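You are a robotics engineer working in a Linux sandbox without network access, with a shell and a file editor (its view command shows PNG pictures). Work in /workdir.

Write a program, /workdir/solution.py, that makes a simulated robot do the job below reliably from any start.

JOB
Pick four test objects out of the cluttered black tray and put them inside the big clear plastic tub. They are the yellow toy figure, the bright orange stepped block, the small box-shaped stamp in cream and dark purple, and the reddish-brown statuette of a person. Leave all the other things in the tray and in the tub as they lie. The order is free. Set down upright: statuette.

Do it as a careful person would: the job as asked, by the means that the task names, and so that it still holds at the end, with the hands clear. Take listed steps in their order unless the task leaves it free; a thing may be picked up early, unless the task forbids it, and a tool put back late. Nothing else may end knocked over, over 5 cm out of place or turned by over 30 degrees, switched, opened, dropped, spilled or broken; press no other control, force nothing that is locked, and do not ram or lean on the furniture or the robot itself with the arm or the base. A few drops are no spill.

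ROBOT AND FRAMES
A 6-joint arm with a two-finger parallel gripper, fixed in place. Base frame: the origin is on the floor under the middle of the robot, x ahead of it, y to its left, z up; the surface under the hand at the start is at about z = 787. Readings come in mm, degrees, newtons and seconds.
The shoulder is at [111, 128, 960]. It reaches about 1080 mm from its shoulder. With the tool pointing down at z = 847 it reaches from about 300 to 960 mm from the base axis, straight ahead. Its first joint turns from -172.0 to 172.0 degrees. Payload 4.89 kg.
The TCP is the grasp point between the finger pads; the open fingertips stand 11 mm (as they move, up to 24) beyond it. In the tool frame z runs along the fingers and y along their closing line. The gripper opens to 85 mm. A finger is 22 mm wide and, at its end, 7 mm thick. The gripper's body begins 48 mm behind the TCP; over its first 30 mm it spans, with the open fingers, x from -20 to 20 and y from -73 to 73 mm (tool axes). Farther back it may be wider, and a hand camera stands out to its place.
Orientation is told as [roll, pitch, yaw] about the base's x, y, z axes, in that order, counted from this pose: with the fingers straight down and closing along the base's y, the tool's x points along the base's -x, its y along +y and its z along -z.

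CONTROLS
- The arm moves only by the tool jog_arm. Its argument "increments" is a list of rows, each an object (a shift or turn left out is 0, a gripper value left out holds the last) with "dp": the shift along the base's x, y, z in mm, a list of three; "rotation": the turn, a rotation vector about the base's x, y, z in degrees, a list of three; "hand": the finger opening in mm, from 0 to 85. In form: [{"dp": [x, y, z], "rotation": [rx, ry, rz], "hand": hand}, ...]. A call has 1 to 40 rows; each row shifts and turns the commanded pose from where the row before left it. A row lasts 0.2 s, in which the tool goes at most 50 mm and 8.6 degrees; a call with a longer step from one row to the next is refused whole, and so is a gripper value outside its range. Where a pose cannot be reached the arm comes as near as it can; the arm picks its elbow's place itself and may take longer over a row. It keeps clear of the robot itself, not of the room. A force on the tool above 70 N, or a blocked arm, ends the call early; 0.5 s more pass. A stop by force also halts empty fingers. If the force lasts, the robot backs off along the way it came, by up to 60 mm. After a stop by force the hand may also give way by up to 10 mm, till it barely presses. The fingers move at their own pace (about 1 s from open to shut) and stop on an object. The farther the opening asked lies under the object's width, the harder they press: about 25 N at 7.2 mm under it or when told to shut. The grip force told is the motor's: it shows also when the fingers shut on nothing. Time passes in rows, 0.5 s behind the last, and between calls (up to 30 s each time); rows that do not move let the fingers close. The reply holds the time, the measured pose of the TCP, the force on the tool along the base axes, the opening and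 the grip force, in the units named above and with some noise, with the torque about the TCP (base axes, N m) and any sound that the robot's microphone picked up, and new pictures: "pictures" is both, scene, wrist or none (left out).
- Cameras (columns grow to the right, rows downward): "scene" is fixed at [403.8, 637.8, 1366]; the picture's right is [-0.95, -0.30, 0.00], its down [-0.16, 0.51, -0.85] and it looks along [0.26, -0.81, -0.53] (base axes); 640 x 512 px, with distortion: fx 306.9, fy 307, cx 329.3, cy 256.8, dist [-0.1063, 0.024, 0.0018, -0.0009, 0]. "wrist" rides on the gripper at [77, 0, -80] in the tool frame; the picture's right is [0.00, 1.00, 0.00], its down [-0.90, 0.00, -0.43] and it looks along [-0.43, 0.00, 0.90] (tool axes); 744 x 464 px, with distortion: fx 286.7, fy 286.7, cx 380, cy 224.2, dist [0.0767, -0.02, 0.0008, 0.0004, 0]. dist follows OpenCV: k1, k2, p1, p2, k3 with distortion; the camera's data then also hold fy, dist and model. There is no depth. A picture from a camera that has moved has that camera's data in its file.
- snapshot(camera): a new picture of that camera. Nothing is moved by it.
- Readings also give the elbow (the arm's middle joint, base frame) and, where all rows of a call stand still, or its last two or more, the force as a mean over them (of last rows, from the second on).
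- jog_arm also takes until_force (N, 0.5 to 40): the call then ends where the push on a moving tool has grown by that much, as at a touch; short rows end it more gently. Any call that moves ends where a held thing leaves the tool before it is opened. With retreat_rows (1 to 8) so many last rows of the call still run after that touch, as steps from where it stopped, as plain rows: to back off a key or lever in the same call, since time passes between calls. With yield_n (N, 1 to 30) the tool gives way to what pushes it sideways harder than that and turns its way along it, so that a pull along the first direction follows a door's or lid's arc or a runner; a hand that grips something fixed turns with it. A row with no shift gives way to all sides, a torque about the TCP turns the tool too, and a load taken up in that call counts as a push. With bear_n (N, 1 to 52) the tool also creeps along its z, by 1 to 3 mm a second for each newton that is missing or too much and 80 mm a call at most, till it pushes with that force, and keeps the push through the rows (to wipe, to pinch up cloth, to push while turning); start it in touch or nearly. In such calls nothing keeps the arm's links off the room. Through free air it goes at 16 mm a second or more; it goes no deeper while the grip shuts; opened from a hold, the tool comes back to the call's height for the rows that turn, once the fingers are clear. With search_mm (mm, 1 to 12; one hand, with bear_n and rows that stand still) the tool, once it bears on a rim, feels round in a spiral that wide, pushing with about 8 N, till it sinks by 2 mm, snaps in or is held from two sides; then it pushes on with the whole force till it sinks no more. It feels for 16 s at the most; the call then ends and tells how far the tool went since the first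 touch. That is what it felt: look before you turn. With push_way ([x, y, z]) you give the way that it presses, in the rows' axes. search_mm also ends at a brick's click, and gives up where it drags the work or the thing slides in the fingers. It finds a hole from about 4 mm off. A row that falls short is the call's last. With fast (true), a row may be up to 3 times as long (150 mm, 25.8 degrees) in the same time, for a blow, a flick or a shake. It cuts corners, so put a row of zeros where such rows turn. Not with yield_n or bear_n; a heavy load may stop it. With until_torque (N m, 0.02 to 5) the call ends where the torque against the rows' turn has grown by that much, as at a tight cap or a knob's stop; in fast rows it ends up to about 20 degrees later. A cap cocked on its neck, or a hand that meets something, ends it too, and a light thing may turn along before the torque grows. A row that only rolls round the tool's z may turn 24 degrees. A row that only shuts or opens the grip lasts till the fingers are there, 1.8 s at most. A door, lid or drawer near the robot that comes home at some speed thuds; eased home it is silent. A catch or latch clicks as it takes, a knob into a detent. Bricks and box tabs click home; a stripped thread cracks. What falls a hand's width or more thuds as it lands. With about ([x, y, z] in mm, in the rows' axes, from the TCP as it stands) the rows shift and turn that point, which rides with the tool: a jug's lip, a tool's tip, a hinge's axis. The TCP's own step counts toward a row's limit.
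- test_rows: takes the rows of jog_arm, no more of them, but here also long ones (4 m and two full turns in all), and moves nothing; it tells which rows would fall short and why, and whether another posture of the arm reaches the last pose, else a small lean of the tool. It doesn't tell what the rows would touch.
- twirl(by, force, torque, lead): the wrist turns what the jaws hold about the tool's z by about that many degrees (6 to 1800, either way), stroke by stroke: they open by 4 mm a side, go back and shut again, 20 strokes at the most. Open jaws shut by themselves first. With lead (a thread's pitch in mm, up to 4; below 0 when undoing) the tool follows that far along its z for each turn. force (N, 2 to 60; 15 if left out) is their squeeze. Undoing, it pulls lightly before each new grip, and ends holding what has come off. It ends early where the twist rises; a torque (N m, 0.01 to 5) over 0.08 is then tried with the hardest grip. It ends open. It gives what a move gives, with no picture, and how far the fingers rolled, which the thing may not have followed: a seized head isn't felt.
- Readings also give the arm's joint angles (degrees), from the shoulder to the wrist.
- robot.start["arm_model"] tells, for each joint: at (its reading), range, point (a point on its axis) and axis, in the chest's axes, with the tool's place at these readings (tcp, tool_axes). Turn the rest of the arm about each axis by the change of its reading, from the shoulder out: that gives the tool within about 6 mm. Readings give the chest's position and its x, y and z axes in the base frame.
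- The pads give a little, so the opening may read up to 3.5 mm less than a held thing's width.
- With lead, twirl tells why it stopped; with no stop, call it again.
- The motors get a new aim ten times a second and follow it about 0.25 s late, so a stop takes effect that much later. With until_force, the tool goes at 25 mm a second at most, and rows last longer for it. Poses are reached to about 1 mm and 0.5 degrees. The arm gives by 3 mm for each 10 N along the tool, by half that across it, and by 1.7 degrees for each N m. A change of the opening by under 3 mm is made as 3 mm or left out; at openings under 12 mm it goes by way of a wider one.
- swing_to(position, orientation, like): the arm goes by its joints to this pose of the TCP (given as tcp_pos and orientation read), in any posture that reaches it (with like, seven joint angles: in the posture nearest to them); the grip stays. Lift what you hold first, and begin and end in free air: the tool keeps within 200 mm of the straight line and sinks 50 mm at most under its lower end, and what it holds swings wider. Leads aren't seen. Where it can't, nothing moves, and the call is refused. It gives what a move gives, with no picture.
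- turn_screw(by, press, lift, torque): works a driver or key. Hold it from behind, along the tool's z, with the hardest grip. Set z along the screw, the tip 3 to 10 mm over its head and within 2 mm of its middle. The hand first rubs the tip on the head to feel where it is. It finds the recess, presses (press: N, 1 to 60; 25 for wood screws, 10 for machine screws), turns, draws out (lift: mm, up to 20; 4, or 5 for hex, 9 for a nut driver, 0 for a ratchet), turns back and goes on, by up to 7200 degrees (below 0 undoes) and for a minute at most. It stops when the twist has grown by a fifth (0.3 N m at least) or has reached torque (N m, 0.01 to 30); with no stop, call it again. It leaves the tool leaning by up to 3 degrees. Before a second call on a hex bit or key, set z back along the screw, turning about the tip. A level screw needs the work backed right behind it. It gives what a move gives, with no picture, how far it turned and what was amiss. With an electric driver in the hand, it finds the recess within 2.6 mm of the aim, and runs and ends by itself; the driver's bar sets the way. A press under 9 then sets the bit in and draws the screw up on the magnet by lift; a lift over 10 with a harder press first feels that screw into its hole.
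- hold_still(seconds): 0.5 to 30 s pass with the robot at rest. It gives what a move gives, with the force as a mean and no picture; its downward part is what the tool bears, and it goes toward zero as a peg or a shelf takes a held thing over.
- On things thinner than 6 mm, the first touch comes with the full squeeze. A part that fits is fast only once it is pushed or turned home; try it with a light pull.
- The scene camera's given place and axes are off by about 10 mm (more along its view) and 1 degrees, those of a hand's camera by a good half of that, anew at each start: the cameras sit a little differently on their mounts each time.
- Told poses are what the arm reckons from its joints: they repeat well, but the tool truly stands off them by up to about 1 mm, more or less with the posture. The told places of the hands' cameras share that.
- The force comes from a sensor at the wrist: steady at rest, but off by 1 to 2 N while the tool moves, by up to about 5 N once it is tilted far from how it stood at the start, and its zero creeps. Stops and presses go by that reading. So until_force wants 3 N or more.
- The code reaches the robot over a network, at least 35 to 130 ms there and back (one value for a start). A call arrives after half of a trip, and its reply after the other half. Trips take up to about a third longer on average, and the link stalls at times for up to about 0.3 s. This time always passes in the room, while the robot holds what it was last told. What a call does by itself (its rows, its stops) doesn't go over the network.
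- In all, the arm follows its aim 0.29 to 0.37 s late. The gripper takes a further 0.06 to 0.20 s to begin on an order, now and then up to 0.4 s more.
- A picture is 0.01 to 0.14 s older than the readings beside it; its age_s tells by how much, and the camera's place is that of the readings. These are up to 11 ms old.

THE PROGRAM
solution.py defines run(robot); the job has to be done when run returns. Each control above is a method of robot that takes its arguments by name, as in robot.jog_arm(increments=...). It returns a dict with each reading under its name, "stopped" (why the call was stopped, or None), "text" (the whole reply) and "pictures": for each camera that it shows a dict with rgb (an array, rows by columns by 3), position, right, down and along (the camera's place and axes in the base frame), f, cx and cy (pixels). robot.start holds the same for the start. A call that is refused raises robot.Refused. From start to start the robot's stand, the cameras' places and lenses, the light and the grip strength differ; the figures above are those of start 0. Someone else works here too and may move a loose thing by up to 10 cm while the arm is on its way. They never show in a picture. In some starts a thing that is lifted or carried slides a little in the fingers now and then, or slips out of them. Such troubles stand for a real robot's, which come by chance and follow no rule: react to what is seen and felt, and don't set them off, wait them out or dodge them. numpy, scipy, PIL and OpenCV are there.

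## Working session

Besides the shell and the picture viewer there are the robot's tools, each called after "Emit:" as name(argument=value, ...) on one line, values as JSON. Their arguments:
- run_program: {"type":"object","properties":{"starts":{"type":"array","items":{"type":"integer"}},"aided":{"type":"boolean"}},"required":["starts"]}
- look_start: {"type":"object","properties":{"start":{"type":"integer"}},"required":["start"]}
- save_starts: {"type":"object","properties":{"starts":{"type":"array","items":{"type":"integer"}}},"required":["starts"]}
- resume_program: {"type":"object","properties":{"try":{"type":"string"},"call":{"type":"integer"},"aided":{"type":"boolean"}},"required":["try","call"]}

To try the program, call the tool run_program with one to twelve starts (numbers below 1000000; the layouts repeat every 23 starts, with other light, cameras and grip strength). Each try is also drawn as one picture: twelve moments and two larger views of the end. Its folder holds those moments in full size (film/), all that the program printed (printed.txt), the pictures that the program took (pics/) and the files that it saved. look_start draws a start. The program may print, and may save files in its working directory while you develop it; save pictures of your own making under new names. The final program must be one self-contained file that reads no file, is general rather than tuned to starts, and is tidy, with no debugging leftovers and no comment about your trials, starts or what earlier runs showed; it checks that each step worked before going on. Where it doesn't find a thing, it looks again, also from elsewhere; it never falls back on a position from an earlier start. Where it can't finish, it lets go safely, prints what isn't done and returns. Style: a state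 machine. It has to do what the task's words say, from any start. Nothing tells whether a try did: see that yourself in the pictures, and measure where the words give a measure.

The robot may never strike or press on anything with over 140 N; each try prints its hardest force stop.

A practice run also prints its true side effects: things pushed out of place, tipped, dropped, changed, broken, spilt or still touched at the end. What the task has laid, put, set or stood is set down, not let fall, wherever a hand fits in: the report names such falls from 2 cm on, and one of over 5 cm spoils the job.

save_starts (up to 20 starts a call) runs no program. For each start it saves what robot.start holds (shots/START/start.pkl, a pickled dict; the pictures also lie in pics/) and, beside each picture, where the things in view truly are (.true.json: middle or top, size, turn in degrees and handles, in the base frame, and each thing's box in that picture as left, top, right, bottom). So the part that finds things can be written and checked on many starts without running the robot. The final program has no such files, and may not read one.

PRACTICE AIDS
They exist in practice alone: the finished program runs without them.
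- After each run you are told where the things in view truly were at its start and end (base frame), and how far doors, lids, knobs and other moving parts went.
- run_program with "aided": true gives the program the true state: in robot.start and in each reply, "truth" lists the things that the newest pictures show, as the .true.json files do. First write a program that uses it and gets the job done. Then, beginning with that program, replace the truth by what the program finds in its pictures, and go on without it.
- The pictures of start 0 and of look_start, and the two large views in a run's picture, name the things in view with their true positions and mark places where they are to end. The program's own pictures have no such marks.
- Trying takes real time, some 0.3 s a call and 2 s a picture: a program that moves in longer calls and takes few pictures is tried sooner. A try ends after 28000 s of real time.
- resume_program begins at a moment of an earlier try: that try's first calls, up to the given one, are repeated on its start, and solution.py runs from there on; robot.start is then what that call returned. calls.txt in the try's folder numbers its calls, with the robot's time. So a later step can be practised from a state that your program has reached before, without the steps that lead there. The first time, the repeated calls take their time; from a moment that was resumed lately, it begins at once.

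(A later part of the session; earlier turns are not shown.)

Emit:
run_program(starts=[0,1,3,4,5,6,7,8,9,10,11,12], aided=true)

```text
start 0: the program ran to its end; ended at 126 s after 55 calls; force stops 0; side effects: none; picture: runs/005_start0/film.png
truly, at the start (base frame, mm): toy figure middle [768.0, 136.0, 824.0], turned -93.0 degrees; printed step block middle [747.0, 55.0, 840.0], turned -94.0 degrees; self-inking stamp middle [741.0, 4.0, 821.0], turned 89.0 degrees; printed statuette middle [933.0, 294.0, 846.0], turned -90.0 degrees; stamp grip middle [756.0, 4.0, 820.0], slid to -0.0 (shut 0.0, open 11.0)
truly, at the end (base frame, mm): toy figure middle [714.0, -417.0, 811.0], turned -172.0 degrees; printed step block middle [791.0, -433.0, 828.0], turned 175.0 degrees; self-inking stamp middle [858.0, -429.0, 819.0], turned 75.0 degrees; printed statuette middle [927.0, -446.0, 834.0], turned -114.0 degrees; teether pack middle [819.0, -278.0, 833.0], turned -70.0 degrees; storage tub middle [918.0, -328.0, 854.0], turned -91.0 degrees; project box lid middle [914.0, -291.0, 838.0], turned -70.0 degrees; stamp grip middle [870.0, -433.0, 825.0], slid to -0.0 (shut 0.0, open 11.0); project box middle [913.0, -289.0, 814.0], turned -70.0 degrees; printed ramp middle [880.0, -184.0, 815.0], turned -88.0 degrees; pin bracket middle [993.0, -219.0, 816.0], turned -79.0 degrees; pipe connector middle [867.0, -20.0, 828.0], turned -90.0 degrees; wall hook pack middle [870.0, 49.0, 821.0], turned -119.0 degrees
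truly, parts that move: stamp grip slides from 0 (shut) to 11 (open) mm: -0 at the start, -0 to -0 on the way, -0 at the end
 -91.0 0 tcp [715.7, -404.3, 826.1]
  MOVED 90.5 project box lid [920.0, -290.0, 838.0] -69.0 0 -> [914.0, -291.0, 838.0] -70.0 0 tcp [715.7, -404.3, 826.1]
  MOVED 90.5 project box [919.0, -288.0, 814.0] -69.0 0 -> [913.0, -289.0, 814.0] -70.0 0 tcp [715.7, -404.3, 826.1]
  MOVED 90.5 printed ramp [886.0, -183.0, 815.0] -87.0 0 -> [880.0, -184.0, 815.0] -88.0 0 tcp [715.7, -404.3, 826.1]
  MOVED 90.5 pin bracket [999.0, -217.0, 816.0] -78.0 0 -> [994.0, -219.0, 816.0] -79.0 0 tcp [715.7, -404.3, 826.1]
open 90.5 [715.7, -404.3, 826.1] F [1.51, -0.02, -0.44] gap 82.7 0.0 | obj rel [ -2. -13. -15.] [714.0, -417.0, 811.0] -172.0 0 
up 92.7 [705.5, -394.2, 990.1] F [-0.4, -0.5, -0.5] gap 83.2 0.0 | obj rel [   8.  -23. -179.] [714.0, -417.0, 811.0] -172.0 0 
at 102.5 [741.6, 4.5, 841.4] F [-0.2, 0.5, 1.7] gap 78.5 0.1 | obj rel [ -1.  -0. -20.] [741.0, 4.0, 821.0] 89.0 92 
grip 104.3 [741.5, 4.0, 840.4] F [0.08, -0.27, 0.41] gap 60.1 24.6 | obj rel [ -0.   1. -19.] [741.0, 5.0, 821.0] 89.0 92 
lift 105.6 [741.4, 4.1, 870.5] F [-0.2, -0.1, -1.0] gap 60.1 24.4 | obj rel [ -0.   1. -20.] [741.0, 5.0, 851.0] 89.0 92 
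lift 107.4 [721.3, 3.6, 990.3] F [0.3, 0.0, -1.1] gap 60.1 24.3 | obj rel [ -0.   0. -19.] [721.0, 4.0, 971.0] 89.0 92 
carry 109.6 [760.7, -149.8, 989.9] F [0.4, -0.1, -0.7] gap 60.1 25.2 | obj rel [  0.   1. -20.] [761.0, -149.0, 970.0] 89.0 92 
  stop None [ 845. -410.  990.] [843.2, -406.0, 990.3] [-0.6, 0.6, -0.1]
carry 112.8 [843.2, -406.0, 990.3] F [-0.6, 0.6, -0.1] gap 60.1 24.3 | obj rel [  1.   1. -19.] [844.0, -405.0, 971.0] 75.0 92 
  MOVED 115.2 printed statuette [920.0, -442.0, 834.0] -115.0 0 -> [925.0, -445.0, 834.0] -114.0 0 tcp [856.3, -430.8, 848.5]
low 115.2 [856.3, -430.8, 848.5] F [-2.2, 1.5, 7.0] gap 60.1 24.6 | obj rel [  2.   1. -18.] [858.0, -430.0, 830.0] 75.0 79 
  stop stopped in row 5: the force on the tool changed by as much as was asked; the commanded pose now lies on the row's line, as far along as the tool got [ 855. -430.  816.] [856.0, -430.7, 836.4] [-0.3, 0.1, 1.1]
touch 116.9 [856.0, -430.7, 836.4] F [-0.3, 0.1, 1.1] gap 60.1 24.7 | obj rel [  2.   1. -16.] [858.0, -430.0, 820.0] 75.0 66 
open 118.7 [855.7, -429.9, 836.5] F [-0.23, -0.26, 0.33] gap 75.9 0.0 | obj rel [  2.   1. -18.] [858.0, -429.0, 819.0] 75.0 66 
  stop None [ 846. -421.  990.] [845.7, -421.1, 967.1] [0.1, -0.2, -0.3]
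up 120.9 [845.7, -421.1, 967.1] F [0.1, -0.2, -0.3] gap 75.9 0.1 | obj rel [  12.   -8. -148.] [858.0, -429.0, 819.0] 75.0 66

start 1: the program ran to its end; ended at 126 s after 58 calls; force stops 0; side effects: yellow figure was dropped, not set down; picture: runs/005_start1/film.png
truly, at the start (base frame, mm): toy figure middle [718.0, 85.0, 824.0], turned -93.0 degrees; printed step block middle [697.0, 5.0, 840.0], turned -94.0 degrees; self-inking stamp middle [691.0, -46.0, 821.0], turned 89.0 degrees; printed statuette middle [883.0, 244.0, 846.0], turned -90.0 degrees; stamp grip middle [706.0, -47.0, 820.0], slid to -0.0 (shut 0.0, open 11.0); round tape measure middle [768.0, 41.0, 815.0], turned -90.0 degrees; dish brush middle [831.0, 152.0, 841.0], turned -71.0 degrees; magnet pack middle [803.0, 154.0, 809.0], turned -70.0 degrees
truly, at the end (base frame, mm): toy figure middle [864.0, -457.0, 825.0], turned -111.0 degrees; printed step block middle [746.0, -482.0, 828.0], turned -180.0 degrees; self-inking stamp middle [692.0, -49.0, 821.0], turned 85.0 degrees; printed statuette middle [911.0, -506.0, 834.0], turned -127.0 degrees; teether pack middle [746.0, -309.0, 816.0], turned -53.0 degrees; project box lid middle [872.0, -340.0, 838.0], turned -68.0 degrees; storage tub middle [880.0, -376.0, 854.0], turned -90.0 degrees; printed ramp middle [838.0, -232.0, 815.0], turned -87.0 degrees; project box middle [872.0, -337.0, 814.0], turned -68.0 degrees; pin bracket middle [952.0, -266.0, 816.0], turned -78.0 degrees; pipe connector middle [837.0, -71.0, 828.0], turned -90.0 degrees; stamp grip middle [706.0, -50.0, 820.0], slid to -0.0 (shut 0.0, open 11.0); wall hook pack middle [823.0, -5.0, 821.0], turned -136.0 degrees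; round tape measure middle [770.0, 38.0, 815.0], turned -89.0 degrees
truly, parts that move: stamp grip slides from 0 (shut) to 11 (open) mm: -0 at the start, -0 to -0 on the way, -0 at the end
 
  stop None [690. -48. 871.] [689.7, -48.0, 877.6] [-1.4, 2.0, 12.6]
lift 106.9 [689.7, -48.0, 877.6] F [-1.4, 2.0, 12.6] gap 33.6 29.5 | obj rel [  2.  -1. -57.] [692.0, -49.0, 821.0] 85.0 92 
  MOVED 108.6 toy figure [748.0, -31.0, 857.0] -97.0 2 -> [729.0, -33.0, 961.0] -99.0 4 tcp [669.5, -48.3, 984.2]
  stop None [670. -48. 990.] [669.5, -48.3, 984.2] [0.4, -0.4, -0.6]
lift 108.6 [669.5, -48.3, 984.2] F [0.4, -0.4, -0.6] gap 32.8 28.1 | obj rel [  22.   -1. -163.] [692.0, -49.0, 821.0] 85.0 92 
  MOVED 110.5 toy figure [729.0, -33.0, 961.0] -99.0 4 -> [820.0, -134.0, 967.0] -99.0 4 tcp [760.7, -149.9, 989.7]
carry 110.5 [760.7, -149.9, 989.7] F [-0.4, -0.1, -0.6] gap 32.8 28.0 | obj rel [ -69.  101. -169.] [692.0, -49.0, 821.0] 85.0 92 
  MOVED 113.9 toy figure [820.0, -134.0, 967.0] -99.0 4 -> [857.0, -458.0, 967.0] -113.0 4 tcp [795.9, -459.7, 990.3]
carry 113.9 [795.9, -459.7, 990.3] F [-0.7, 0.5, -0.5] gap 32.8 27.6 | obj rel [-104.  411. -169.] [692.0, -49.0, 821.0] 85.0 92 
  MOVED 115.9 toy figure [857.0, -458.0, 967.0] -113.0 4 -> [857.0, -463.0, 833.0] -108.0 21 tcp [804.2, -477.1, 859.2]
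  MOVED 115.9 printed statuette [882.0, -491.0, 834.0] -116.0 0 -> [896.0, -506.0, 834.0] -116.0 0 tcp [804.2, -477.1, 859.2]
  stop stopped in row 8: the held thing left the tool; the commanded pose is now the measured one [ 805. -480.  846.] [804.2, -477.1, 859.2] [0.1, 0.2, 0.3]
low 115.9 [804.2, -477.1, 859.2] F [0.1, 0.2, 0.3] gap 0.0 11.8 | obj rel [-112.  428.  -38.] [692.0, -49.0, 821.0] 85.0 92 
  MOVED 117.4 toy figure [857.0, -463.0, 833.0] -108.0 21 -> [860.0, -462.0, 825.0] -107.0 13 tcp [804.2, -477.7, 850.0]
  MOVED 117.4 printed statuette [896.0, -506.0, 834.0] -116.0 0 -> [911.0, -506.0, 834.0] -127.0 0 tcp [804.2, -477.7, 850.0]
  stop stopped in row 4: the force on the tool changed by as much as was asked; the commanded pose now lies on the row's line, as far along as the tool got [ 805. -480.  816.] [804.2, -477.7, 850.0] [-0.6, -0.5, 0.8]
touch 117.4 [804.2, -477.7, 850.0] F [-0.6, -0.5, 0.8] gap 0.0 25.3 | obj rel [-112.  429.  -29.] [692.0, -49.0, 821.0] 85.0 92 
  MOVED 119.1 toy figure [860.0, -462.0, 825.0] -107.0 13 -> [864.0, -457.0, 825.0] -111.0 13 tcp [804.3, -477.7, 850.4]
open 119.1 [804.3, -477.7, 850.4] F [-0.6, -0.32, 1.35] gap 15.9 0.0 | obj rel [-112.  429.  -29.] [692.0, -49.0, 821.0] 85.0 92 
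up 121.0 [793.7, -467.4, 989.4] F [0.1, -0.8, -0.3] gap 15.9 0.1 | obj rel [-102.  418. -168.] [692.0, -49.0, 821.0] 85.0 92

start 3: the program ran to its end; ended at 120 s after 55 calls; force stops 0; side effects: yellow figure was dropped, not set down; picture: runs/005_start3/film.png
truly, at the start (base frame, mm): toy figure middle [768.0, 136.0, 824.0], turned -93.0 degrees; printed step block middle [747.0, 55.0, 840.0], turned -94.0 degrees; self-inking stamp middle [741.0, 4.0, 821.0], turned 89.0 degrees; printed statuette middle [933.0, 294.0, 846.0], turned -90.0 degrees
truly, at the end (base frame, mm): toy figure middle [720.0, -408.0, 811.0], turned -166.0 degrees; printed step block middle [790.0, -433.0, 828.0], turned 163.0 degrees; self-inking stamp middle [849.0, -429.0, 808.0], turned 76.0 degrees; printed statuette middle [931.0, -442.0, 834.0], turned -115.0 degrees; teether pack middle [828.0, -278.0, 833.0], turned -69.0 degrees; storage tub middle [930.0, -326.0, 854.0], turned -90.0 degrees; project box lid middle [923.0, -289.0, 838.0], turned -69.0 degrees; project box middle [922.0, -287.0, 814.0], turned -69.0 degrees; stamp grip middle [863.0, -433.0, 808.0], slid to -0.0 (shut 0.0, open 11.0); printed ramp middle [888.0, -182.0, 815.0], turned -87.0 degrees; pin bracket middle [1002.0, -216.0, 816.0], turned -78.0 degrees; pipe connector middle [867.0, -20.0, 828.0], turned -90.0 degrees; wall hook pack middle [870.0, 49.0, 821.0], turned -119.0 degrees
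truly, parts that move: stamp grip slides from 0 (shut) to 11 (open) mm: -0 at the start, -0 to -0 on the way, -0 at the end
y as much as was asked; the commanded pose now lies on the row's line, as far along as the tool got [ 716. -405.  805.] [713.0, -400.0, 855.6] [-0.1, 0.5, 1.0]
touch 86.2 [713.0, -400.0, 855.6] F [-0.1, 0.5, 1.0] gap 0.0 17.7 | obj rel [  5.  -9. -45.] [718.0, -409.0, 811.0] -167.0 0 
  MOVED 87.8 printed step block [796.0, -433.0, 828.0] 179.0 0 -> [801.0, -434.0, 828.0] 172.0 0 tcp [713.3, -400.9, 855.9]
open 87.8 [713.3, -400.9, 855.9] F [-0.74, 0.42, 2.42] gap 15.7 0.2 | obj rel [ 14.  -8. -45.] [727.0, -409.0, 811.0] -167.0 0 
up 89.7 [702.9, -390.3, 989.9] F [0.8, 0.4, 0.9] gap 16.0 0.0 | obj rel [  24.  -19. -179.] [727.0, -409.0, 811.0] -167.0 0 
at 99.0 [741.5, 3.8, 841.7] F [0.0, 2.4, 4.5] gap 78.7 0.6 | obj rel [ -0.   0. -21.] [741.0, 4.0, 821.0] 89.0 92 
grip 100.9 [741.5, 3.4, 840.4] F [0.24, 0.71, 1.87] gap 60.2 20.5 | obj rel [ -0.   1. -19.] [741.0, 4.0, 821.0] 89.0 92 
lift 102.1 [741.3, 3.4, 870.5] F [0.3, -0.1, 0.6] gap 60.2 21.9 | obj rel [ -0.   1. -20.] [741.0, 4.0, 851.0] 89.0 92 
lift 103.7 [721.4, 3.3, 989.8] F [0.5, 0.5, -0.4] gap 60.2 21.9 | obj rel [ -0.   1. -20.] [721.0, 4.0, 970.0] 89.0 92 
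carry 105.7 [760.6, -150.3, 990.2] F [-0.1, 1.0, 0.3] gap 60.2 22.1 | obj rel [ -1.   0. -19.] [760.0, -150.0, 971.0] 89.0 92 
  stop None [ 845. -410.  990.] [842.7, -405.2, 989.7] [1.5, 0.3, 0.0]
carry 108.8 [842.7, -405.2, 989.7] F [1.5, 0.3, 0.0] gap 60.2 21.8 | obj rel [ -1.   0. -20.] [842.0, -405.0, 970.0] 75.0 92 
  MOVED 111.0 toy figure [727.0, -409.0, 811.0] -167.0 0 -> [720.0, -408.0, 811.0] -166.0 0 tcp [854.8, -429.8, 845.5]
  MOVED 111.0 printed step block [801.0, -434.0, 828.0] 172.0 0 -> [790.0, -433.0, 828.0] 163.0 0 tcp [854.8, -429.8, 845.5]
low 111.0 [854.8, -429.8, 845.5] F [0.8, 0.6, 0.4] gap 60.2 21.2 | obj rel [ -1.  -0. -18.] [854.0, -430.0, 828.0] 75.0 112 
  stop stopped in row 4: the force on the tool changed by as much as was asked; the commanded pose now lies on the row's line, as far along as the tool got [ 855. -430.  816.] [854.9, -429.9, 839.2] [-0.1, 0.0, 1.3]
touch 112.3 [854.9, -429.9, 839.2] F [-0.1, 0.0, 1.3] gap 60.2 22.0 | obj rel [ -1.  -0. -18.] [854.0, -430.0, 821.0] 75.0 112 
open 113.9 [854.9, -429.9, 839.1] F [0.16, 0.22, 0.81] gap 76.2 0.0 | obj rel [ -6.   1. -31.] [849.0, -429.0, 808.0] 76.0 92 
  stop None [ 845. -420.  990.] [844.7, -420.6, 967.5] [1.1, 0.0, 1.0]
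up 115.9 [844.7, -420.6, 967.5] F [1.1, 0.0, 1.0] gap 76.2 0.2 | obj rel [   4.   -8. -160.] [849.0, -429.0, 808.0] 76.0 92

start 4: the program ran to its end; ended at 137 s after 62 calls; force stops 0; side effects: none; picture: runs/005_start4/film.png
truly, at the start (base frame, mm): toy figure middle [718.0, 86.0, 824.0], turned -93.0 degrees; printed step block middle [697.0, 5.0, 840.0], turned -94.0 degrees; self-inking stamp middle [691.0, -46.0, 821.0], turned 89.0 degrees; printed statuette middle [883.0, 244.0, 846.0], turned -90.0 degrees
truly, at the end (base frame, mm): toy figure middle [660.0, -463.0, 811.0], turned -177.0 degrees; printed step block middle [736.0, -485.0, 828.0], turned 178.0 degrees; self-inking stamp middle [807.0, -480.0, 820.0], turned 75.0 degrees; printed statuette middle [876.0, -495.0, 834.0], turned -115.0 degrees; teether pack middle [770.0, -330.0, 833.0], turned -70.0 degrees; project box lid middle [864.0, -341.0, 838.0], turned -70.0 degrees; storage tub middle [869.0, -378.0, 854.0], turned -91.0 degrees; printed ramp middle [830.0, -233.0, 815.0], turned -88.0 degrees; project box middle [863.0, -339.0, 814.0], turned -70.0 degrees; stamp grip middle [820.0, -484.0, 826.0], slid to -0.0 (shut 0.0, open 11.0); pin bracket middle [944.0, -268.0, 816.0], turned -79.0 degrees; pipe connector middle [817.0, -70.0, 828.0], turned -90.0 degrees; wall hook pack middle [820.0, -1.0, 821.0], turned -119.0 degrees; round tape measure middle [771.0, 39.0, 815.0], turned -90.0 degrees
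truly, parts that move: stamp grip slides from 0 (shut) to 11 (open) mm: -0 at the start, -0 to -0 on the way, -0 at the end
inking stamp [691.0, -46.0, 821.0] 89.0 92 -> [671.0, 5.0, 821.0] 69.0 92 tcp [691.5, -45.9, 849.3]
  stop stopped in row 5: the force on the tool changed by as much as was asked; the commanded pose now lies on the row's line, as far along as the tool got [691. -46. 841.] [691.5, -45.9, 849.3] [2.1, 0.0, 3.0]
at 100.6 [691.5, -45.9, 849.3] F [2.1, 0.0, 3.0] gap 79.2 1.4 | obj rel [-20.  51. -28.] [671.0, 5.0, 821.0] 69.0 92 
grip 102.8 [692.3, -46.2, 854.5] F [1.13, 1.5, 10.92] gap 37.6 14.9 | obj rel [-21.  23. -34.] [671.0, -23.0, 821.0] 69.0 92 
  stop stopped in row 3: the held thing left the tool; the commanded pose is now the measured one [691. -46. 871.] [691.0, -46.1, 869.2] [0.3, -0.2, 0.2]
lift 103.9 [691.0, -46.1, 869.2] F [0.3, -0.2, 0.2] gap 0.0 15.7 | obj rel [-22.  30. -48.] [669.0, -16.0, 821.0] 72.0 92 
lift 105.6 [670.4, -46.1, 990.6] F [0.8, 0.3, -0.8] gap 0.0 15.9 | obj rel [  -1.   30. -170.] [669.0, -16.0, 821.0] 72.0 92 
at 114.3 [669.6, -15.9, 840.6] F [0.6, 0.1, 1.3] gap 78.0 0.1 | obj rel [ -1.  -0. -20.] [669.0, -16.0, 821.0] 72.0 92 
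grip 116.0 [669.5, -15.9, 840.8] F [0.5, -0.14, 1.43] gap 60.0 19.7 | obj rel [ -0.  -0. -20.] [669.0, -16.0, 821.0] 72.0 92 
lift 117.3 [668.6, -16.0, 871.2] F [1.0, -0.4, -1.2] gap 60.0 19.1 | obj rel [  0.   0. -20.] [669.0, -16.0, 851.0] 72.0 92 
lift 119.0 [649.0, -16.3, 990.4] F [0.2, 0.3, -1.0] gap 60.0 19.6 | obj rel [  0.   0. -20.] [649.0, -16.0, 970.0] 72.0 92 
carry 121.2 [760.3, -150.0, 990.7] F [0.7, -0.1, -0.4] gap 60.0 19.6 | obj rel [ -0.   0. -20.] [760.0, -150.0, 971.0] 72.0 92 
carry 124.6 [795.5, -459.4, 990.0] F [-0.2, 0.3, 0.1] gap 60.0 19.6 | obj rel [ -0.   0. -22.] [795.0, -459.0, 968.0] 75.0 93 
  stop None [ 805. -480.  846.] [805.3, -479.6, 849.7] [-0.8, 1.4, 6.0]
low 127.0 [805.3, -479.6, 849.7] F [-0.8, 1.4, 6.0] gap 60.0 19.7 | obj rel [  2.  -0. -22.] [807.0, -480.0, 828.0] 75.0 77 
  stop stopped in row 5: the force on the tool changed by as much as was asked; the commanded pose now lies on the row's line, as far along as the tool got [ 805. -480.  816.] [805.2, -480.0, 840.3] [0.2, 0.1, 1.6]
touch 128.6 [805.2, -480.0, 840.3] F [0.2, 0.1, 1.6] gap 60.0 19.6 | obj rel [  2.   0. -20.] [807.0, -480.0, 820.0] 75.0 65 
open 130.4 [804.6, -479.0, 840.2] F [1.06, -0.09, 0.42] gap 76.0 0.1 | obj rel [  2.  -1. -20.] [807.0, -480.0, 820.0] 75.0 65 
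up 132.5 [795.5, -469.0, 989.4] F [0.4, 0.2, -0.4] gap 76.0 0.1 | obj rel [  12.  -11. -169.] [807.0, -480.0, 820.0] 75.0 65

start 5: the program ran to its end; ended at 128 s after 55 calls; force stops 0; side effects: none; picture: runs/005_start5/film.png
truly, at the start (base frame, mm): toy figure middle [718.0, 135.0, 824.0], turned -93.0 degrees; printed step block middle [697.0, 55.0, 840.0], turned -94.0 degrees; self-inking stamp middle [691.0, 4.0, 821.0], turned 89.0 degrees; printed statuette middle [883.0, 294.0, 846.0], turned -90.0 degrees; teether pack middle [782.0, -285.0, 835.0], turned -68.0 degrees
truly, at the end (base frame, mm): toy figure middle [658.0, -413.0, 811.0], turned -179.0 degrees; printed step block middle [734.0, -432.0, 828.0], turned 179.0 degrees; self-inking stamp middle [806.0, -430.0, 820.0], turned 75.0 degrees; printed statuette middle [875.0, -446.0, 834.0], turned -115.0 degrees; teether pack middle [769.0, -277.0, 833.0], turned -70.0 degrees; project box lid middle [863.0, -291.0, 838.0], turned -70.0 degrees; storage tub middle [869.0, -327.0, 854.0], turned -91.0 degrees; project box middle [862.0, -289.0, 814.0], turned -70.0 degrees; stamp grip middle [819.0, -434.0, 826.0], slid to -0.0 (shut 0.0, open 11.0); printed ramp middle [830.0, -183.0, 815.0], turned -88.0 degrees; pin bracket middle [943.0, -219.0, 816.0], turned -79.0 degrees; pipe connector middle [817.0, -20.0, 828.0], turned -90.0 degrees; wall hook pack middle [820.0, 49.0, 821.0], turned -119.0 degrees
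truly, parts that move: stamp grip slides from 0 (shut) to 11 (open) mm: -0 at the start, -0 to -0 on the way, -0 at the end
 91.8 storage tub [876.0, -326.0, 854.0] -90.0 0 -> [870.0, -327.0, 854.0] -91.0 0 tcp [665.1, -405.3, 830.2]
  MOVED 91.8 project box lid [870.0, -290.0, 838.0] -70.0 0 -> [864.0, -291.0, 838.0] -70.0 0 tcp [665.1, -405.3, 830.2]
  MOVED 91.8 project box [869.0, -288.0, 814.0] -70.0 0 -> [863.0, -289.0, 814.0] -70.0 0 tcp [665.1, -405.3, 830.2]
  MOVED 91.8 printed ramp [835.0, -183.0, 815.0] -87.0 0 -> [830.0, -183.0, 815.0] -88.0 0 tcp [665.1, -405.3, 830.2]
  MOVED 91.8 pin bracket [949.0, -217.0, 816.0] -78.0 0 -> [944.0, -219.0, 816.0] -79.0 0 tcp [665.1, -405.3, 830.2]
open 91.8 [665.1, -405.3, 830.2] F [1.66, 0.03, -0.49] gap 79.2 0.0 | obj rel [ -6.  -8. -19.] [659.0, -413.0, 811.0] -179.0 0 
up 93.9 [654.9, -395.3, 989.6] F [-0.1, -0.2, -0.8] gap 79.5 0.0 | obj rel [   3.  -18. -179.] [658.0, -413.0, 811.0] -179.0 0 
at 105.0 [691.6, 2.7, 841.0] F [1.1, 1.2, 2.1] gap 77.7 0.1 | obj rel [ -1.   1. -20.] [691.0, 4.0, 821.0] 89.0 92 
grip 107.5 [691.2, 2.4, 841.0] F [-0.02, -0.05, 0.18] gap 60.0 24.4 | obj rel [ -0.  -0. -20.] [691.0, 2.0, 821.0] 89.0 92 
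lift 108.8 [691.5, 2.6, 870.7] F [-0.2, 0.0, -1.6] gap 60.0 24.7 | obj rel [ -0.   0. -20.] [691.0, 3.0, 851.0] 89.0 92 
lift 110.5 [671.1, 2.8, 990.2] F [0.2, -0.4, -1.5] gap 60.0 25.0 | obj rel [ -0.   0. -20.] [671.0, 3.0, 970.0] 89.0 92 
carry 113.6 [760.5, -150.5, 990.2] F [-0.5, 0.6, -1.0] gap 60.0 23.9 | obj rel [ -0.  -0. -20.] [760.0, -151.0, 970.0] 89.0 92 
carry 116.5 [794.8, -409.8, 990.3] F [-0.2, 0.4, -0.8] gap 60.0 23.6 | obj rel [  0.  -0. -20.] [795.0, -410.0, 970.0] 75.0 92 
  MOVED 118.7 printed statuette [870.0, -443.0, 834.0] -116.0 0 -> [873.0, -445.0, 834.0] -115.0 0 tcp [805.8, -430.0, 850.9]
  stop None [ 805. -430.  846.] [805.8, -430.0, 850.9] [-2.8, 1.7, 8.2]
low 118.7 [805.8, -430.0, 850.9] F [-2.8, 1.7, 8.2] gap 60.0 25.0 | obj rel [  1.   0. -20.] [807.0, -430.0, 831.0] 75.0 81 
  stop stopped in row 6: the force on the tool changed by as much as was asked; the commanded pose now lies on the row's line, as far along as the tool got [ 805. -430.  816.] [805.1, -430.1, 837.5] [-0.6, -0.2, 1.2]
touch 120.4 [805.1, -430.1, 837.5] F [-0.6, -0.2, 1.2] gap 60.0 24.2 | obj rel [  2.  -1. -18.] [807.0, -431.0, 820.0] 75.0 65 
open 122.1 [805.0, -429.4, 837.0] F [-0.2, -0.17, 0.04] gap 75.9 0.0 | obj rel [  1.  -1. -17.] [806.0, -430.0, 820.0] 75.0 65 
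up 124.2 [794.7, -419.9, 989.5] F [0.2, -0.3, -0.6] gap 75.9 0.1 | obj rel [  11.  -10. -170.] [806.0, -430.0, 820.0] 75.0 65

start 6: the program ran to its end; ended at 125 s after 55 calls; force stops 0; side effects: none; picture: runs/005_start6/film.png
truly, at the start (base frame, mm): toy figure middle [768.0, 135.0, 824.0], turned -93.0 degrees; printed step block middle [747.0, 55.0, 840.0], turned -94.0 degrees; self-inking stamp middle [741.0, 4.0, 821.0], turned 89.0 degrees; printed statuette middle [933.0, 294.0, 846.0], turned -90.0 degrees; stamp grip middle [756.0, 3.0, 820.0], slid to -0.0 (shut 0.0, open 11.0)
truly, at the end (base frame, mm): toy figure middle [707.0, -413.0, 811.0], turned -179.0 degrees; printed step block middle [785.0, -434.0, 828.0], turned 177.0 degrees; self-inking stamp middle [857.0, -430.0, 819.0], turned 75.0 degrees; printed statuette middle [926.0, -446.0, 834.0], turned -115.0 degrees; teether pack middle [818.0, -279.0, 833.0], turned -70.0 degrees; storage tub middle [917.0, -328.0, 854.0], turned -91.0 degrees; project box lid middle [913.0, -291.0, 838.0], turned -70.0 degrees; stamp grip middle [869.0, -433.0, 825.0], slid to -0.0 (shut 0.0, open 11.0); project box middle [912.0, -289.0, 814.0], turned -70.0 degrees; printed ramp middle [879.0, -184.0, 815.0], turned -88.0 degrees; pin bracket middle [993.0, -219.0, 816.0], turned -79.0 degrees; pipe connector middle [867.0, -20.0, 828.0], turned -90.0 degrees; wall hook pack middle [870.0, 49.0, 821.0], turned -119.0 degrees
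truly, parts that move: stamp grip slides from 0 (shut) to 11 (open) mm: -0 at the start, -0 to -0 on the way, -0 at the end
lid [920.0, -290.0, 838.0] -69.0 0 -> [913.0, -291.0, 838.0] -70.0 0 tcp [715.2, -405.4, 830.5]
  MOVED 90.0 project box [919.0, -288.0, 814.0] -69.0 0 -> [912.0, -289.0, 814.0] -70.0 0 tcp [715.2, -405.4, 830.5]
  MOVED 90.0 printed ramp [885.0, -183.0, 815.0] -87.0 0 -> [879.0, -184.0, 815.0] -88.0 0 tcp [715.2, -405.4, 830.5]
  MOVED 90.0 pin bracket [999.0, -217.0, 816.0] -78.0 0 -> [993.0, -219.0, 816.0] -79.0 0 tcp [715.2, -405.4, 830.5]
open 90.0 [715.2, -405.4, 830.5] F [2.09, 0.08, -0.16] gap 84.0 0.1 | obj rel [ -8.  -8. -20.] [707.0, -413.0, 811.0] -179.0 0 
up 92.1 [705.2, -395.2, 991.1] F [0.6, 0.2, -0.4] gap 84.4 0.1 | obj rel [   2.  -18. -180.] [707.0, -413.0, 811.0] -179.0 0 
at 101.9 [741.3, 4.5, 842.7] F [0.3, 1.3, 2.3] gap 78.3 0.1 | obj rel [ -0.  -0. -22.] [741.0, 4.0, 821.0] 89.0 92 
grip 103.8 [741.2, 4.4, 841.6] F [0.55, 0.31, 0.73] gap 60.0 38.5 | obj rel [ -0.  -0. -21.] [741.0, 4.0, 821.0] 89.0 92 
lift 105.1 [741.2, 4.3, 871.6] F [0.0, 0.5, -0.9] gap 60.0 39.1 | obj rel [ -0.  -0. -21.] [741.0, 4.0, 851.0] 89.0 92 
lift 106.9 [721.2, 3.6, 991.5] F [0.4, 0.0, -0.9] gap 60.0 39.2 | obj rel [  1.   0. -20.] [722.0, 4.0, 971.0] 89.0 92 
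carry 109.0 [760.9, -150.1, 991.4] F [0.1, 0.2, 0.4] gap 60.0 39.1 | obj rel [  0.   0. -20.] [761.0, -150.0, 971.0] 89.0 92 
  stop None [ 845. -410.  990.] [842.6, -403.5, 991.0] [0.5, 1.1, -0.5]
carry 112.0 [842.6, -403.5, 991.0] F [0.5, 1.1, -0.5] gap 60.0 38.7 | obj rel [  0.  -0. -21.] [843.0, -404.0, 970.0] 75.0 92 
  MOVED 114.4 printed statuette [920.0, -442.0, 834.0] -116.0 0 -> [924.0, -445.0, 834.0] -115.0 0 tcp [855.7, -430.1, 852.8]
  stop None [ 855. -430.  846.] [855.7, -430.1, 852.8] [-1.8, 1.9, 12.6]
low 114.4 [855.7, -430.1, 852.8] F [-1.8, 1.9, 12.6] gap 60.0 40.1 | obj rel [  1.   0. -20.] [857.0, -430.0, 833.0] 75.0 83 
  stop stopped in row 7: the force on the tool changed by as much as was asked; the commanded pose now lies on the row's line, as far along as the tool got [ 855. -430.  816.] [854.6, -430.3, 838.0] [-0.3, 0.5, 2.1]
touch 116.3 [854.6, -430.3, 838.0] F [-0.3, 0.5, 2.1] gap 60.0 39.1 | obj rel [  2.  -1. -18.] [857.0, -431.0, 820.0] 75.0 66 
open 118.0 [854.0, -428.9, 836.8] F [0.25, 0.07, 0.77] gap 76.8 0.0 | obj rel [  3.  -1. -18.] [857.0, -430.0, 819.0] 75.0 66 
  stop None [ 845. -420.  990.] [844.4, -420.0, 966.1] [1.0, -0.2, -0.5]
up 120.2 [844.4, -420.0, 966.1] F [1.0, -0.2, -0.5] gap 76.8 0.1 | obj rel [  13.  -10. -147.] [857.0, -430.0, 819.0] 75.0 66

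start 7: the program crashed; ended at 51 s after 20 calls; force stops 0; side effects: tub was pushed out of place; orange block is still touched; picture: runs/005_start7/film.png
truly, at the start (base frame, mm): toy figure middle [718.0, 86.0, 824.0], turned -93.0 degrees; printed step block middle [697.0, 5.0, 840.0], turned -94.0 degrees; self-inking stamp middle [691.0, -46.0, 821.0], turned 89.0 degrees; printed statuette middle [883.0, 244.0, 846.0], turned -90.0 degrees
truly, at the end (base frame, mm): toy figure middle [718.0, 86.0, 824.0], turned -93.0 degrees; printed step block middle [745.0, -463.0, 868.0], turned -178.0 degrees; self-inking stamp middle [691.0, -46.0, 821.0], turned 89.0 degrees; printed statuette middle [876.0, 233.0, 846.0], turned -92.0 degrees; teether pack middle [771.0, -566.0, 817.0], turned -58.0 degrees; printed ramp middle [812.0, -432.0, 815.0], turned -70.0 degrees; project box lid middle [861.0, -532.0, 838.0], turned -52.0 degrees; project box middle [859.0, -530.0, 814.0], turned -52.0 degrees; storage tub middle [878.0, -562.0, 854.0], turned -74.0 degrees; pin bracket middle [921.0, -437.0, 816.0], turned -67.0 degrees; pipe connector middle [817.0, -70.0, 828.0], turned -90.0 degrees
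truly, parts that move: stamp grip slides from 0 (shut) to 11 (open) mm: -0 at the start, -0 to -0 on the way, -0 at the end
7 teether pack [783.0, -334.0, 835.0] -68.0 33 -> [780.0, -346.0, 833.0] -68.0 32 tcp [760.0, -150.9, 989.4]
  MOVED 45.7 project box lid [872.0, -341.0, 838.0] -68.0 0 -> [873.0, -350.0, 838.0] -68.0 0 tcp [760.0, -150.9, 989.4]
  MOVED 45.7 project box [871.0, -339.0, 814.0] -68.0 0 -> [872.0, -348.0, 814.0] -68.0 0 tcp [760.0, -150.9, 989.4]
  MOVED 45.7 pin bracket [952.0, -266.0, 816.0] -78.0 0 -> [953.0, -275.0, 816.0] -78.0 0 tcp [760.0, -150.9, 989.4]
  MOVED 45.7 storage tub [880.0, -376.0, 854.0] -90.0 0 -> [881.0, -385.0, 854.0] -90.0 0 tcp [760.0, -150.9, 989.4]
carry 45.7 [760.0, -150.9, 989.4] F [0.1, 3.0, -0.2] gap 33.2 34.9 | obj rel [ -3.   1. -49.] [757.0, -150.0, 940.0] -93.0 4 
  MOVED 49.2 printed ramp [839.0, -241.0, 815.0] -87.0 0 -> [808.0, -476.0, 815.0] -66.0 0 tcp [735.2, -471.8, 990.9]
  MOVED 49.2 teether pack [780.0, -346.0, 833.0] -68.0 32 -> [791.0, -595.0, 833.0] -47.0 32 tcp [735.2, -471.8, 990.9]
  MOVED 49.2 project box lid [873.0, -350.0, 838.0] -68.0 0 -> [880.0, -565.0, 838.0] -47.0 0 tcp [735.2, -471.8, 990.9]
  MOVED 49.2 project box [872.0, -348.0, 814.0] -68.0 0 -> [878.0, -563.0, 814.0] -47.0 0 tcp [735.2, -471.8, 990.9]
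  MOVED 49.2 storage tub [881.0, -385.0, 854.0] -90.0 0 -> [899.0, -593.0, 854.0] -69.0 0 tcp [735.2, -471.8, 990.9]
  MOVED 49.2 pin bracket [953.0, -275.0, 816.0] -78.0 0 -> [927.0, -466.0, 816.0] -57.0 0 tcp [735.2, -471.8, 990.9]
carry 49.2 [735.2, -471.8, 990.9] F [0.7, 0.3, -0.2] gap 32.8 35.0 | obj rel [ -0.  34. -21.] [735.0, -438.0, 970.0] -180.0 88 
Traceback (most recent call last):
  File "solution.py", line 67, in run
    a.go([d[0],d[1],g[2]+5],step=20);a.show('low',name)
    ~~~~^^^^^^^^^^^^^^^^^^^^^^^^^^^^
  File "solution.py", line 24, in go
    r=s.r.jog_arm(increments=rows,pictures=pic,**k);s.note(r)
                                                    ~~~~~~^^^
  File "solution.py", line 15, in note
    if o and 'size' in t and t['name']!=getattr(s,'held',None) and np.linalg.norm(np.subtract(o['centre'],t['centre']))>3: print('  MOVED',r['clock'],t['name'],o['centre'],o['yaw'],o['tilt'],'->',t['centre'],t['yaw'],t['tilt'],'tcp',r['tcp_pos'])
                                                                                              ~^^^^^^^^^^
KeyError: 'centre'

start 8: the program ran to its end; ended at 117 s after 51 calls; force stops 0; side effects: yellow figure was dropped, not set down; brown statuette was dropped, not set down; picture: runs/005_start8/film.png
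truly, at the start (base frame, mm): toy figure middle [718.0, 136.0, 824.0], turned -93.0 degrees; printed step block middle [697.0, 55.0, 840.0], turned -94.0 degrees; self-inking stamp middle [691.0, 4.0, 821.0], turned 89.0 degrees; printed statuette middle [883.0, 294.0, 846.0], turned -90.0 degrees
truly, at the end (base frame, mm): toy figure middle [665.0, -306.0, 814.0], turned -164.0 degrees; printed step block middle [745.0, -436.0, 828.0], turned -180.0 degrees; self-inking stamp middle [698.0, 24.0, 821.0], turned -81.0 degrees; printed statuette middle [876.0, -423.0, 834.0], turned -127.0 degrees; teether pack middle [782.0, -279.0, 834.0], turned -71.0 degrees; project box lid middle [874.0, -290.0, 838.0], turned -70.0 degrees; storage tub middle [880.0, -326.0, 854.0], turned -90.0 degrees; project box middle [873.0, -288.0, 814.0], turned -70.0 degrees; printed ramp middle [838.0, -182.0, 815.0], turned -87.0 degrees; pin bracket middle [952.0, -216.0, 816.0], turned -78.0 degrees; pipe connector middle [817.0, -20.0, 828.0], turned -90.0 degrees; stamp grip middle [712.0, 26.0, 820.0], slid to -0.0 (shut 0.0, open 11.0); wall hook pack middle [820.0, 49.0, 821.0], turned -119.0 degrees
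truly, parts that move: stamp grip slides from 0 (shut) to 11 (open) mm: -0 at the start, -0 to -0 on the way, -0 at the end
 
lift 77.4 [715.3, 135.9, 859.8] F [-0.1, -0.2, -1.3] gap 62.9 23.9 | obj rel [  7.  -1. -20.] [722.0, 135.0, 840.0] -94.0 1 
lift 79.3 [695.0, 135.8, 990.1] F [0.0, -0.2, -1.0] gap 62.9 22.9 | obj rel [  6.  -1. -20.] [701.0, 135.0, 970.0] -94.0 1 
carry 82.4 [759.6, -149.3, 990.0] F [-0.3, -0.2, -0.4] gap 62.4 22.2 | obj rel [  6.  -1. -20.] [766.0, -150.0, 970.0] -94.0 0 
  stop stopped in row 6: the held thing left the tool; the commanded pose is now the measured one [ 656. -385.  990.] [705.3, -271.6, 990.1] [-0.3, -0.1, -0.2]
carry 84.1 [705.3, -271.6, 990.1] F [-0.3, -0.1, -0.2] gap 21.3 1.1 | obj rel [ -39.  -34. -176.] [666.0, -306.0, 814.0] -166.0 8 
low 87.0 [665.4, -404.9, 834.7] F [-0.7, -0.5, -0.2] gap 0.0 21.6 | obj rel [ -0.  99. -21.] [665.0, -306.0, 814.0] -164.0 8 
  stop stopped in row 4: the force on the tool changed by as much as was asked; the commanded pose now lies on the row's line, as far along as the tool got [ 666. -405.  805.] [666.3, -404.9, 827.5] [0.8, -0.4, 0.3]
touch 88.4 [666.3, -404.9, 827.5] F [0.8, -0.4, 0.3] gap 0.0 22.2 | obj rel [ -1.  99. -14.] [665.0, -306.0, 814.0] -164.0 8 
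open 90.1 [666.0, -404.9, 827.6] F [1.42, 0.05, 0.17] gap 16.1 0.0 | obj rel [ -1.  99. -14.] [665.0, -306.0, 814.0] -164.0 8 
up 92.2 [655.9, -394.7, 990.1] F [-0.3, -0.3, -0.6] gap 16.1 0.0 | obj rel [   9.   89. -176.] [665.0, -306.0, 814.0] -164.0 8 
  stop stopped in row 5: the force on the tool changed by as much as was asked; the commanded pose now lies on the row's line, as far along as the tool got [691.   4. 841.] [691.3, 4.1, 842.8] [-0.3, 2.2, 0.7]
at 102.2 [691.3, 4.1, 842.8] F [-0.3, 2.2, 0.7] gap 77.5 0.0 | obj rel [ -0.  -0. -22.] [691.0, 4.0, 821.0] 89.0 92 
grip 104.0 [690.7, 2.8, 842.9] F [-0.27, 0.53, 0.65] gap 60.1 27.3 | obj rel [  0.   0. -22.] [691.0, 3.0, 821.0] 89.0 92 
lift 105.3 [690.3, 2.7, 870.8] F [-0.6, -0.3, -0.7] gap 60.1 27.0 | obj rel [  1.   0. -22.] [691.0, 3.0, 849.0] 89.0 92 
lift 107.0 [670.1, 2.9, 990.7] F [-0.8, 0.1, -0.9] gap 60.1 27.8 | obj rel [ -0.   0. -28.] [670.0, 3.0, 963.0] 89.0 94 
  stop stopped in row 5: the held thing left the tool; the commanded pose is now the measured one [ 760. -150.  990.] [724.9, -91.1, 990.7] [-0.5, 0.1, 0.2]
carry 108.6 [724.9, -91.1, 990.7] F [-0.5, 0.1, 0.2] gap 11.7 1.2 | obj rel [ -27.  115. -170.] [698.0, 24.0, 821.0] -81.0 92 
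carry 113.0 [794.7, -409.2, 989.5] F [-0.3, -0.2, -0.2] gap 0.0 21.6 | obj rel [ -97.  433. -168.] [698.0, 24.0, 821.0] -81.0 92

start 9: the program ran to its end; ended at 115 s after 51 calls; force stops 0; side effects: yellow figure was dropped, not set down; picture: runs/005_start9/film.png
truly, at the start (base frame, mm): toy figure middle [768.0, 135.0, 824.0], turned -93.0 degrees; printed step block middle [747.0, 55.0, 840.0], turned -94.0 degrees; self-inking stamp middle [741.0, 4.0, 821.0], turned 89.0 degrees; printed statuette middle [933.0, 294.0, 846.0], turned -90.0 degrees
truly, at the end (base frame, mm): toy figure middle [759.0, 151.0, 824.0], turned -72.0 degrees; printed step block middle [789.0, -434.0, 828.0], turned 180.0 degrees; self-inking stamp middle [852.0, -429.0, 808.0], turned 75.0 degrees; printed statuette middle [933.0, -442.0, 834.0], turned -116.0 degrees; teether pack middle [827.0, -278.0, 832.0], turned -70.0 degrees; storage tub middle [930.0, -326.0, 854.0], turned -90.0 degrees; project box lid middle [923.0, -290.0, 838.0], turned -69.0 degrees; project box middle [922.0, -287.0, 814.0], turned -69.0 degrees; printed ramp middle [888.0, -182.0, 815.0], turned -87.0 degrees; stamp grip middle [866.0, -433.0, 808.0], slid to -0.0 (shut 0.0, open 11.0); pin bracket middle [1002.0, -216.0, 816.0], turned -78.0 degrees; pipe connector middle [867.0, -20.0, 828.0], turned -90.0 degrees; wall hook pack middle [870.0, 49.0, 821.0], turned -119.0 degrees
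truly, parts that move: stamp grip slides from 0 (shut) to 11 (open) mm: -0 at the start, -0 to -0 on the way, -0 at the end
VED 75.3 round tape measure [821.0, 89.0, 815.0] -90.0 0 -> [825.0, 82.0, 815.0] -92.0 0 tcp [744.7, 134.9, 990.5]
  stop stopped in row 6: the held thing left the tool; the commanded pose is now the measured one [745. 135. 990.] [744.7, 134.9, 990.5] [-0.2, 0.4, -0.3]
lift 75.3 [744.7, 134.9, 990.5] F [-0.2, 0.4, -0.3] gap 40.0 1.0 | obj rel [  14.   16. -166.] [759.0, 151.0, 824.0] -72.0 0 
carry 78.4 [760.3, -150.0, 990.3] F [-0.3, 0.7, -0.2] gap 0.0 18.6 | obj rel [  -1.  301. -166.] [759.0, 151.0, 824.0] -72.0 0 
carry 81.3 [706.2, -385.2, 990.6] F [-0.2, 0.5, -0.2] gap 0.0 18.2 | obj rel [  53.  536. -167.] [759.0, 151.0, 824.0] -72.0 0 
  MOVED 88.3 self-inking stamp [741.0, 4.0, 821.0] 89.0 92 -> [747.0, 32.0, 821.0] 76.0 92 tcp [741.0, 3.9, 911.3]
at 92.1 [746.5, 32.2, 841.8] F [-0.1, 0.4, 0.0] gap 78.1 0.1 | obj rel [  0.  -0. -21.] [747.0, 32.0, 821.0] 76.0 92 
grip 94.0 [746.9, 31.6, 841.7] F [-0.09, 0.43, 1.28] gap 59.9 22.5 | obj rel [  0.   0. -21.] [747.0, 32.0, 821.0] 76.0 92 
lift 95.3 [746.8, 31.7, 871.2] F [-0.1, 0.5, -0.8] gap 59.9 22.3 | obj rel [  0.   0. -21.] [747.0, 32.0, 850.0] 76.0 92 
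lift 97.0 [726.1, 32.0, 990.7] F [0.1, 0.4, -0.8] gap 59.9 22.5 | obj rel [ -0.   0. -24.] [726.0, 32.0, 967.0] 76.0 93 
carry 99.3 [759.6, -150.4, 990.4] F [-0.3, 0.6, -0.6] gap 59.9 23.1 | obj rel [  0.   0. -23.] [760.0, -150.0, 967.0] 76.0 93 
  stop None [ 845. -410.  990.] [842.3, -405.3, 990.6] [-0.2, 0.8, -0.5]
carry 102.5 [842.3, -405.3, 990.6] F [-0.2, 0.8, -0.5] gap 59.9 22.9 | obj rel [  1.   0. -24.] [843.0, -405.0, 967.0] 75.0 92 
  MOVED 104.8 printed step block [795.0, -433.0, 828.0] 180.0 0 -> [789.0, -434.0, 828.0] 180.0 0 tcp [854.4, -429.9, 845.9]
low 104.8 [854.4, -429.9, 845.9] F [-0.3, 0.4, -0.5] gap 59.9 22.5 | obj rel [ -0.  -0. -23.] [854.0, -430.0, 823.0] 75.0 101 
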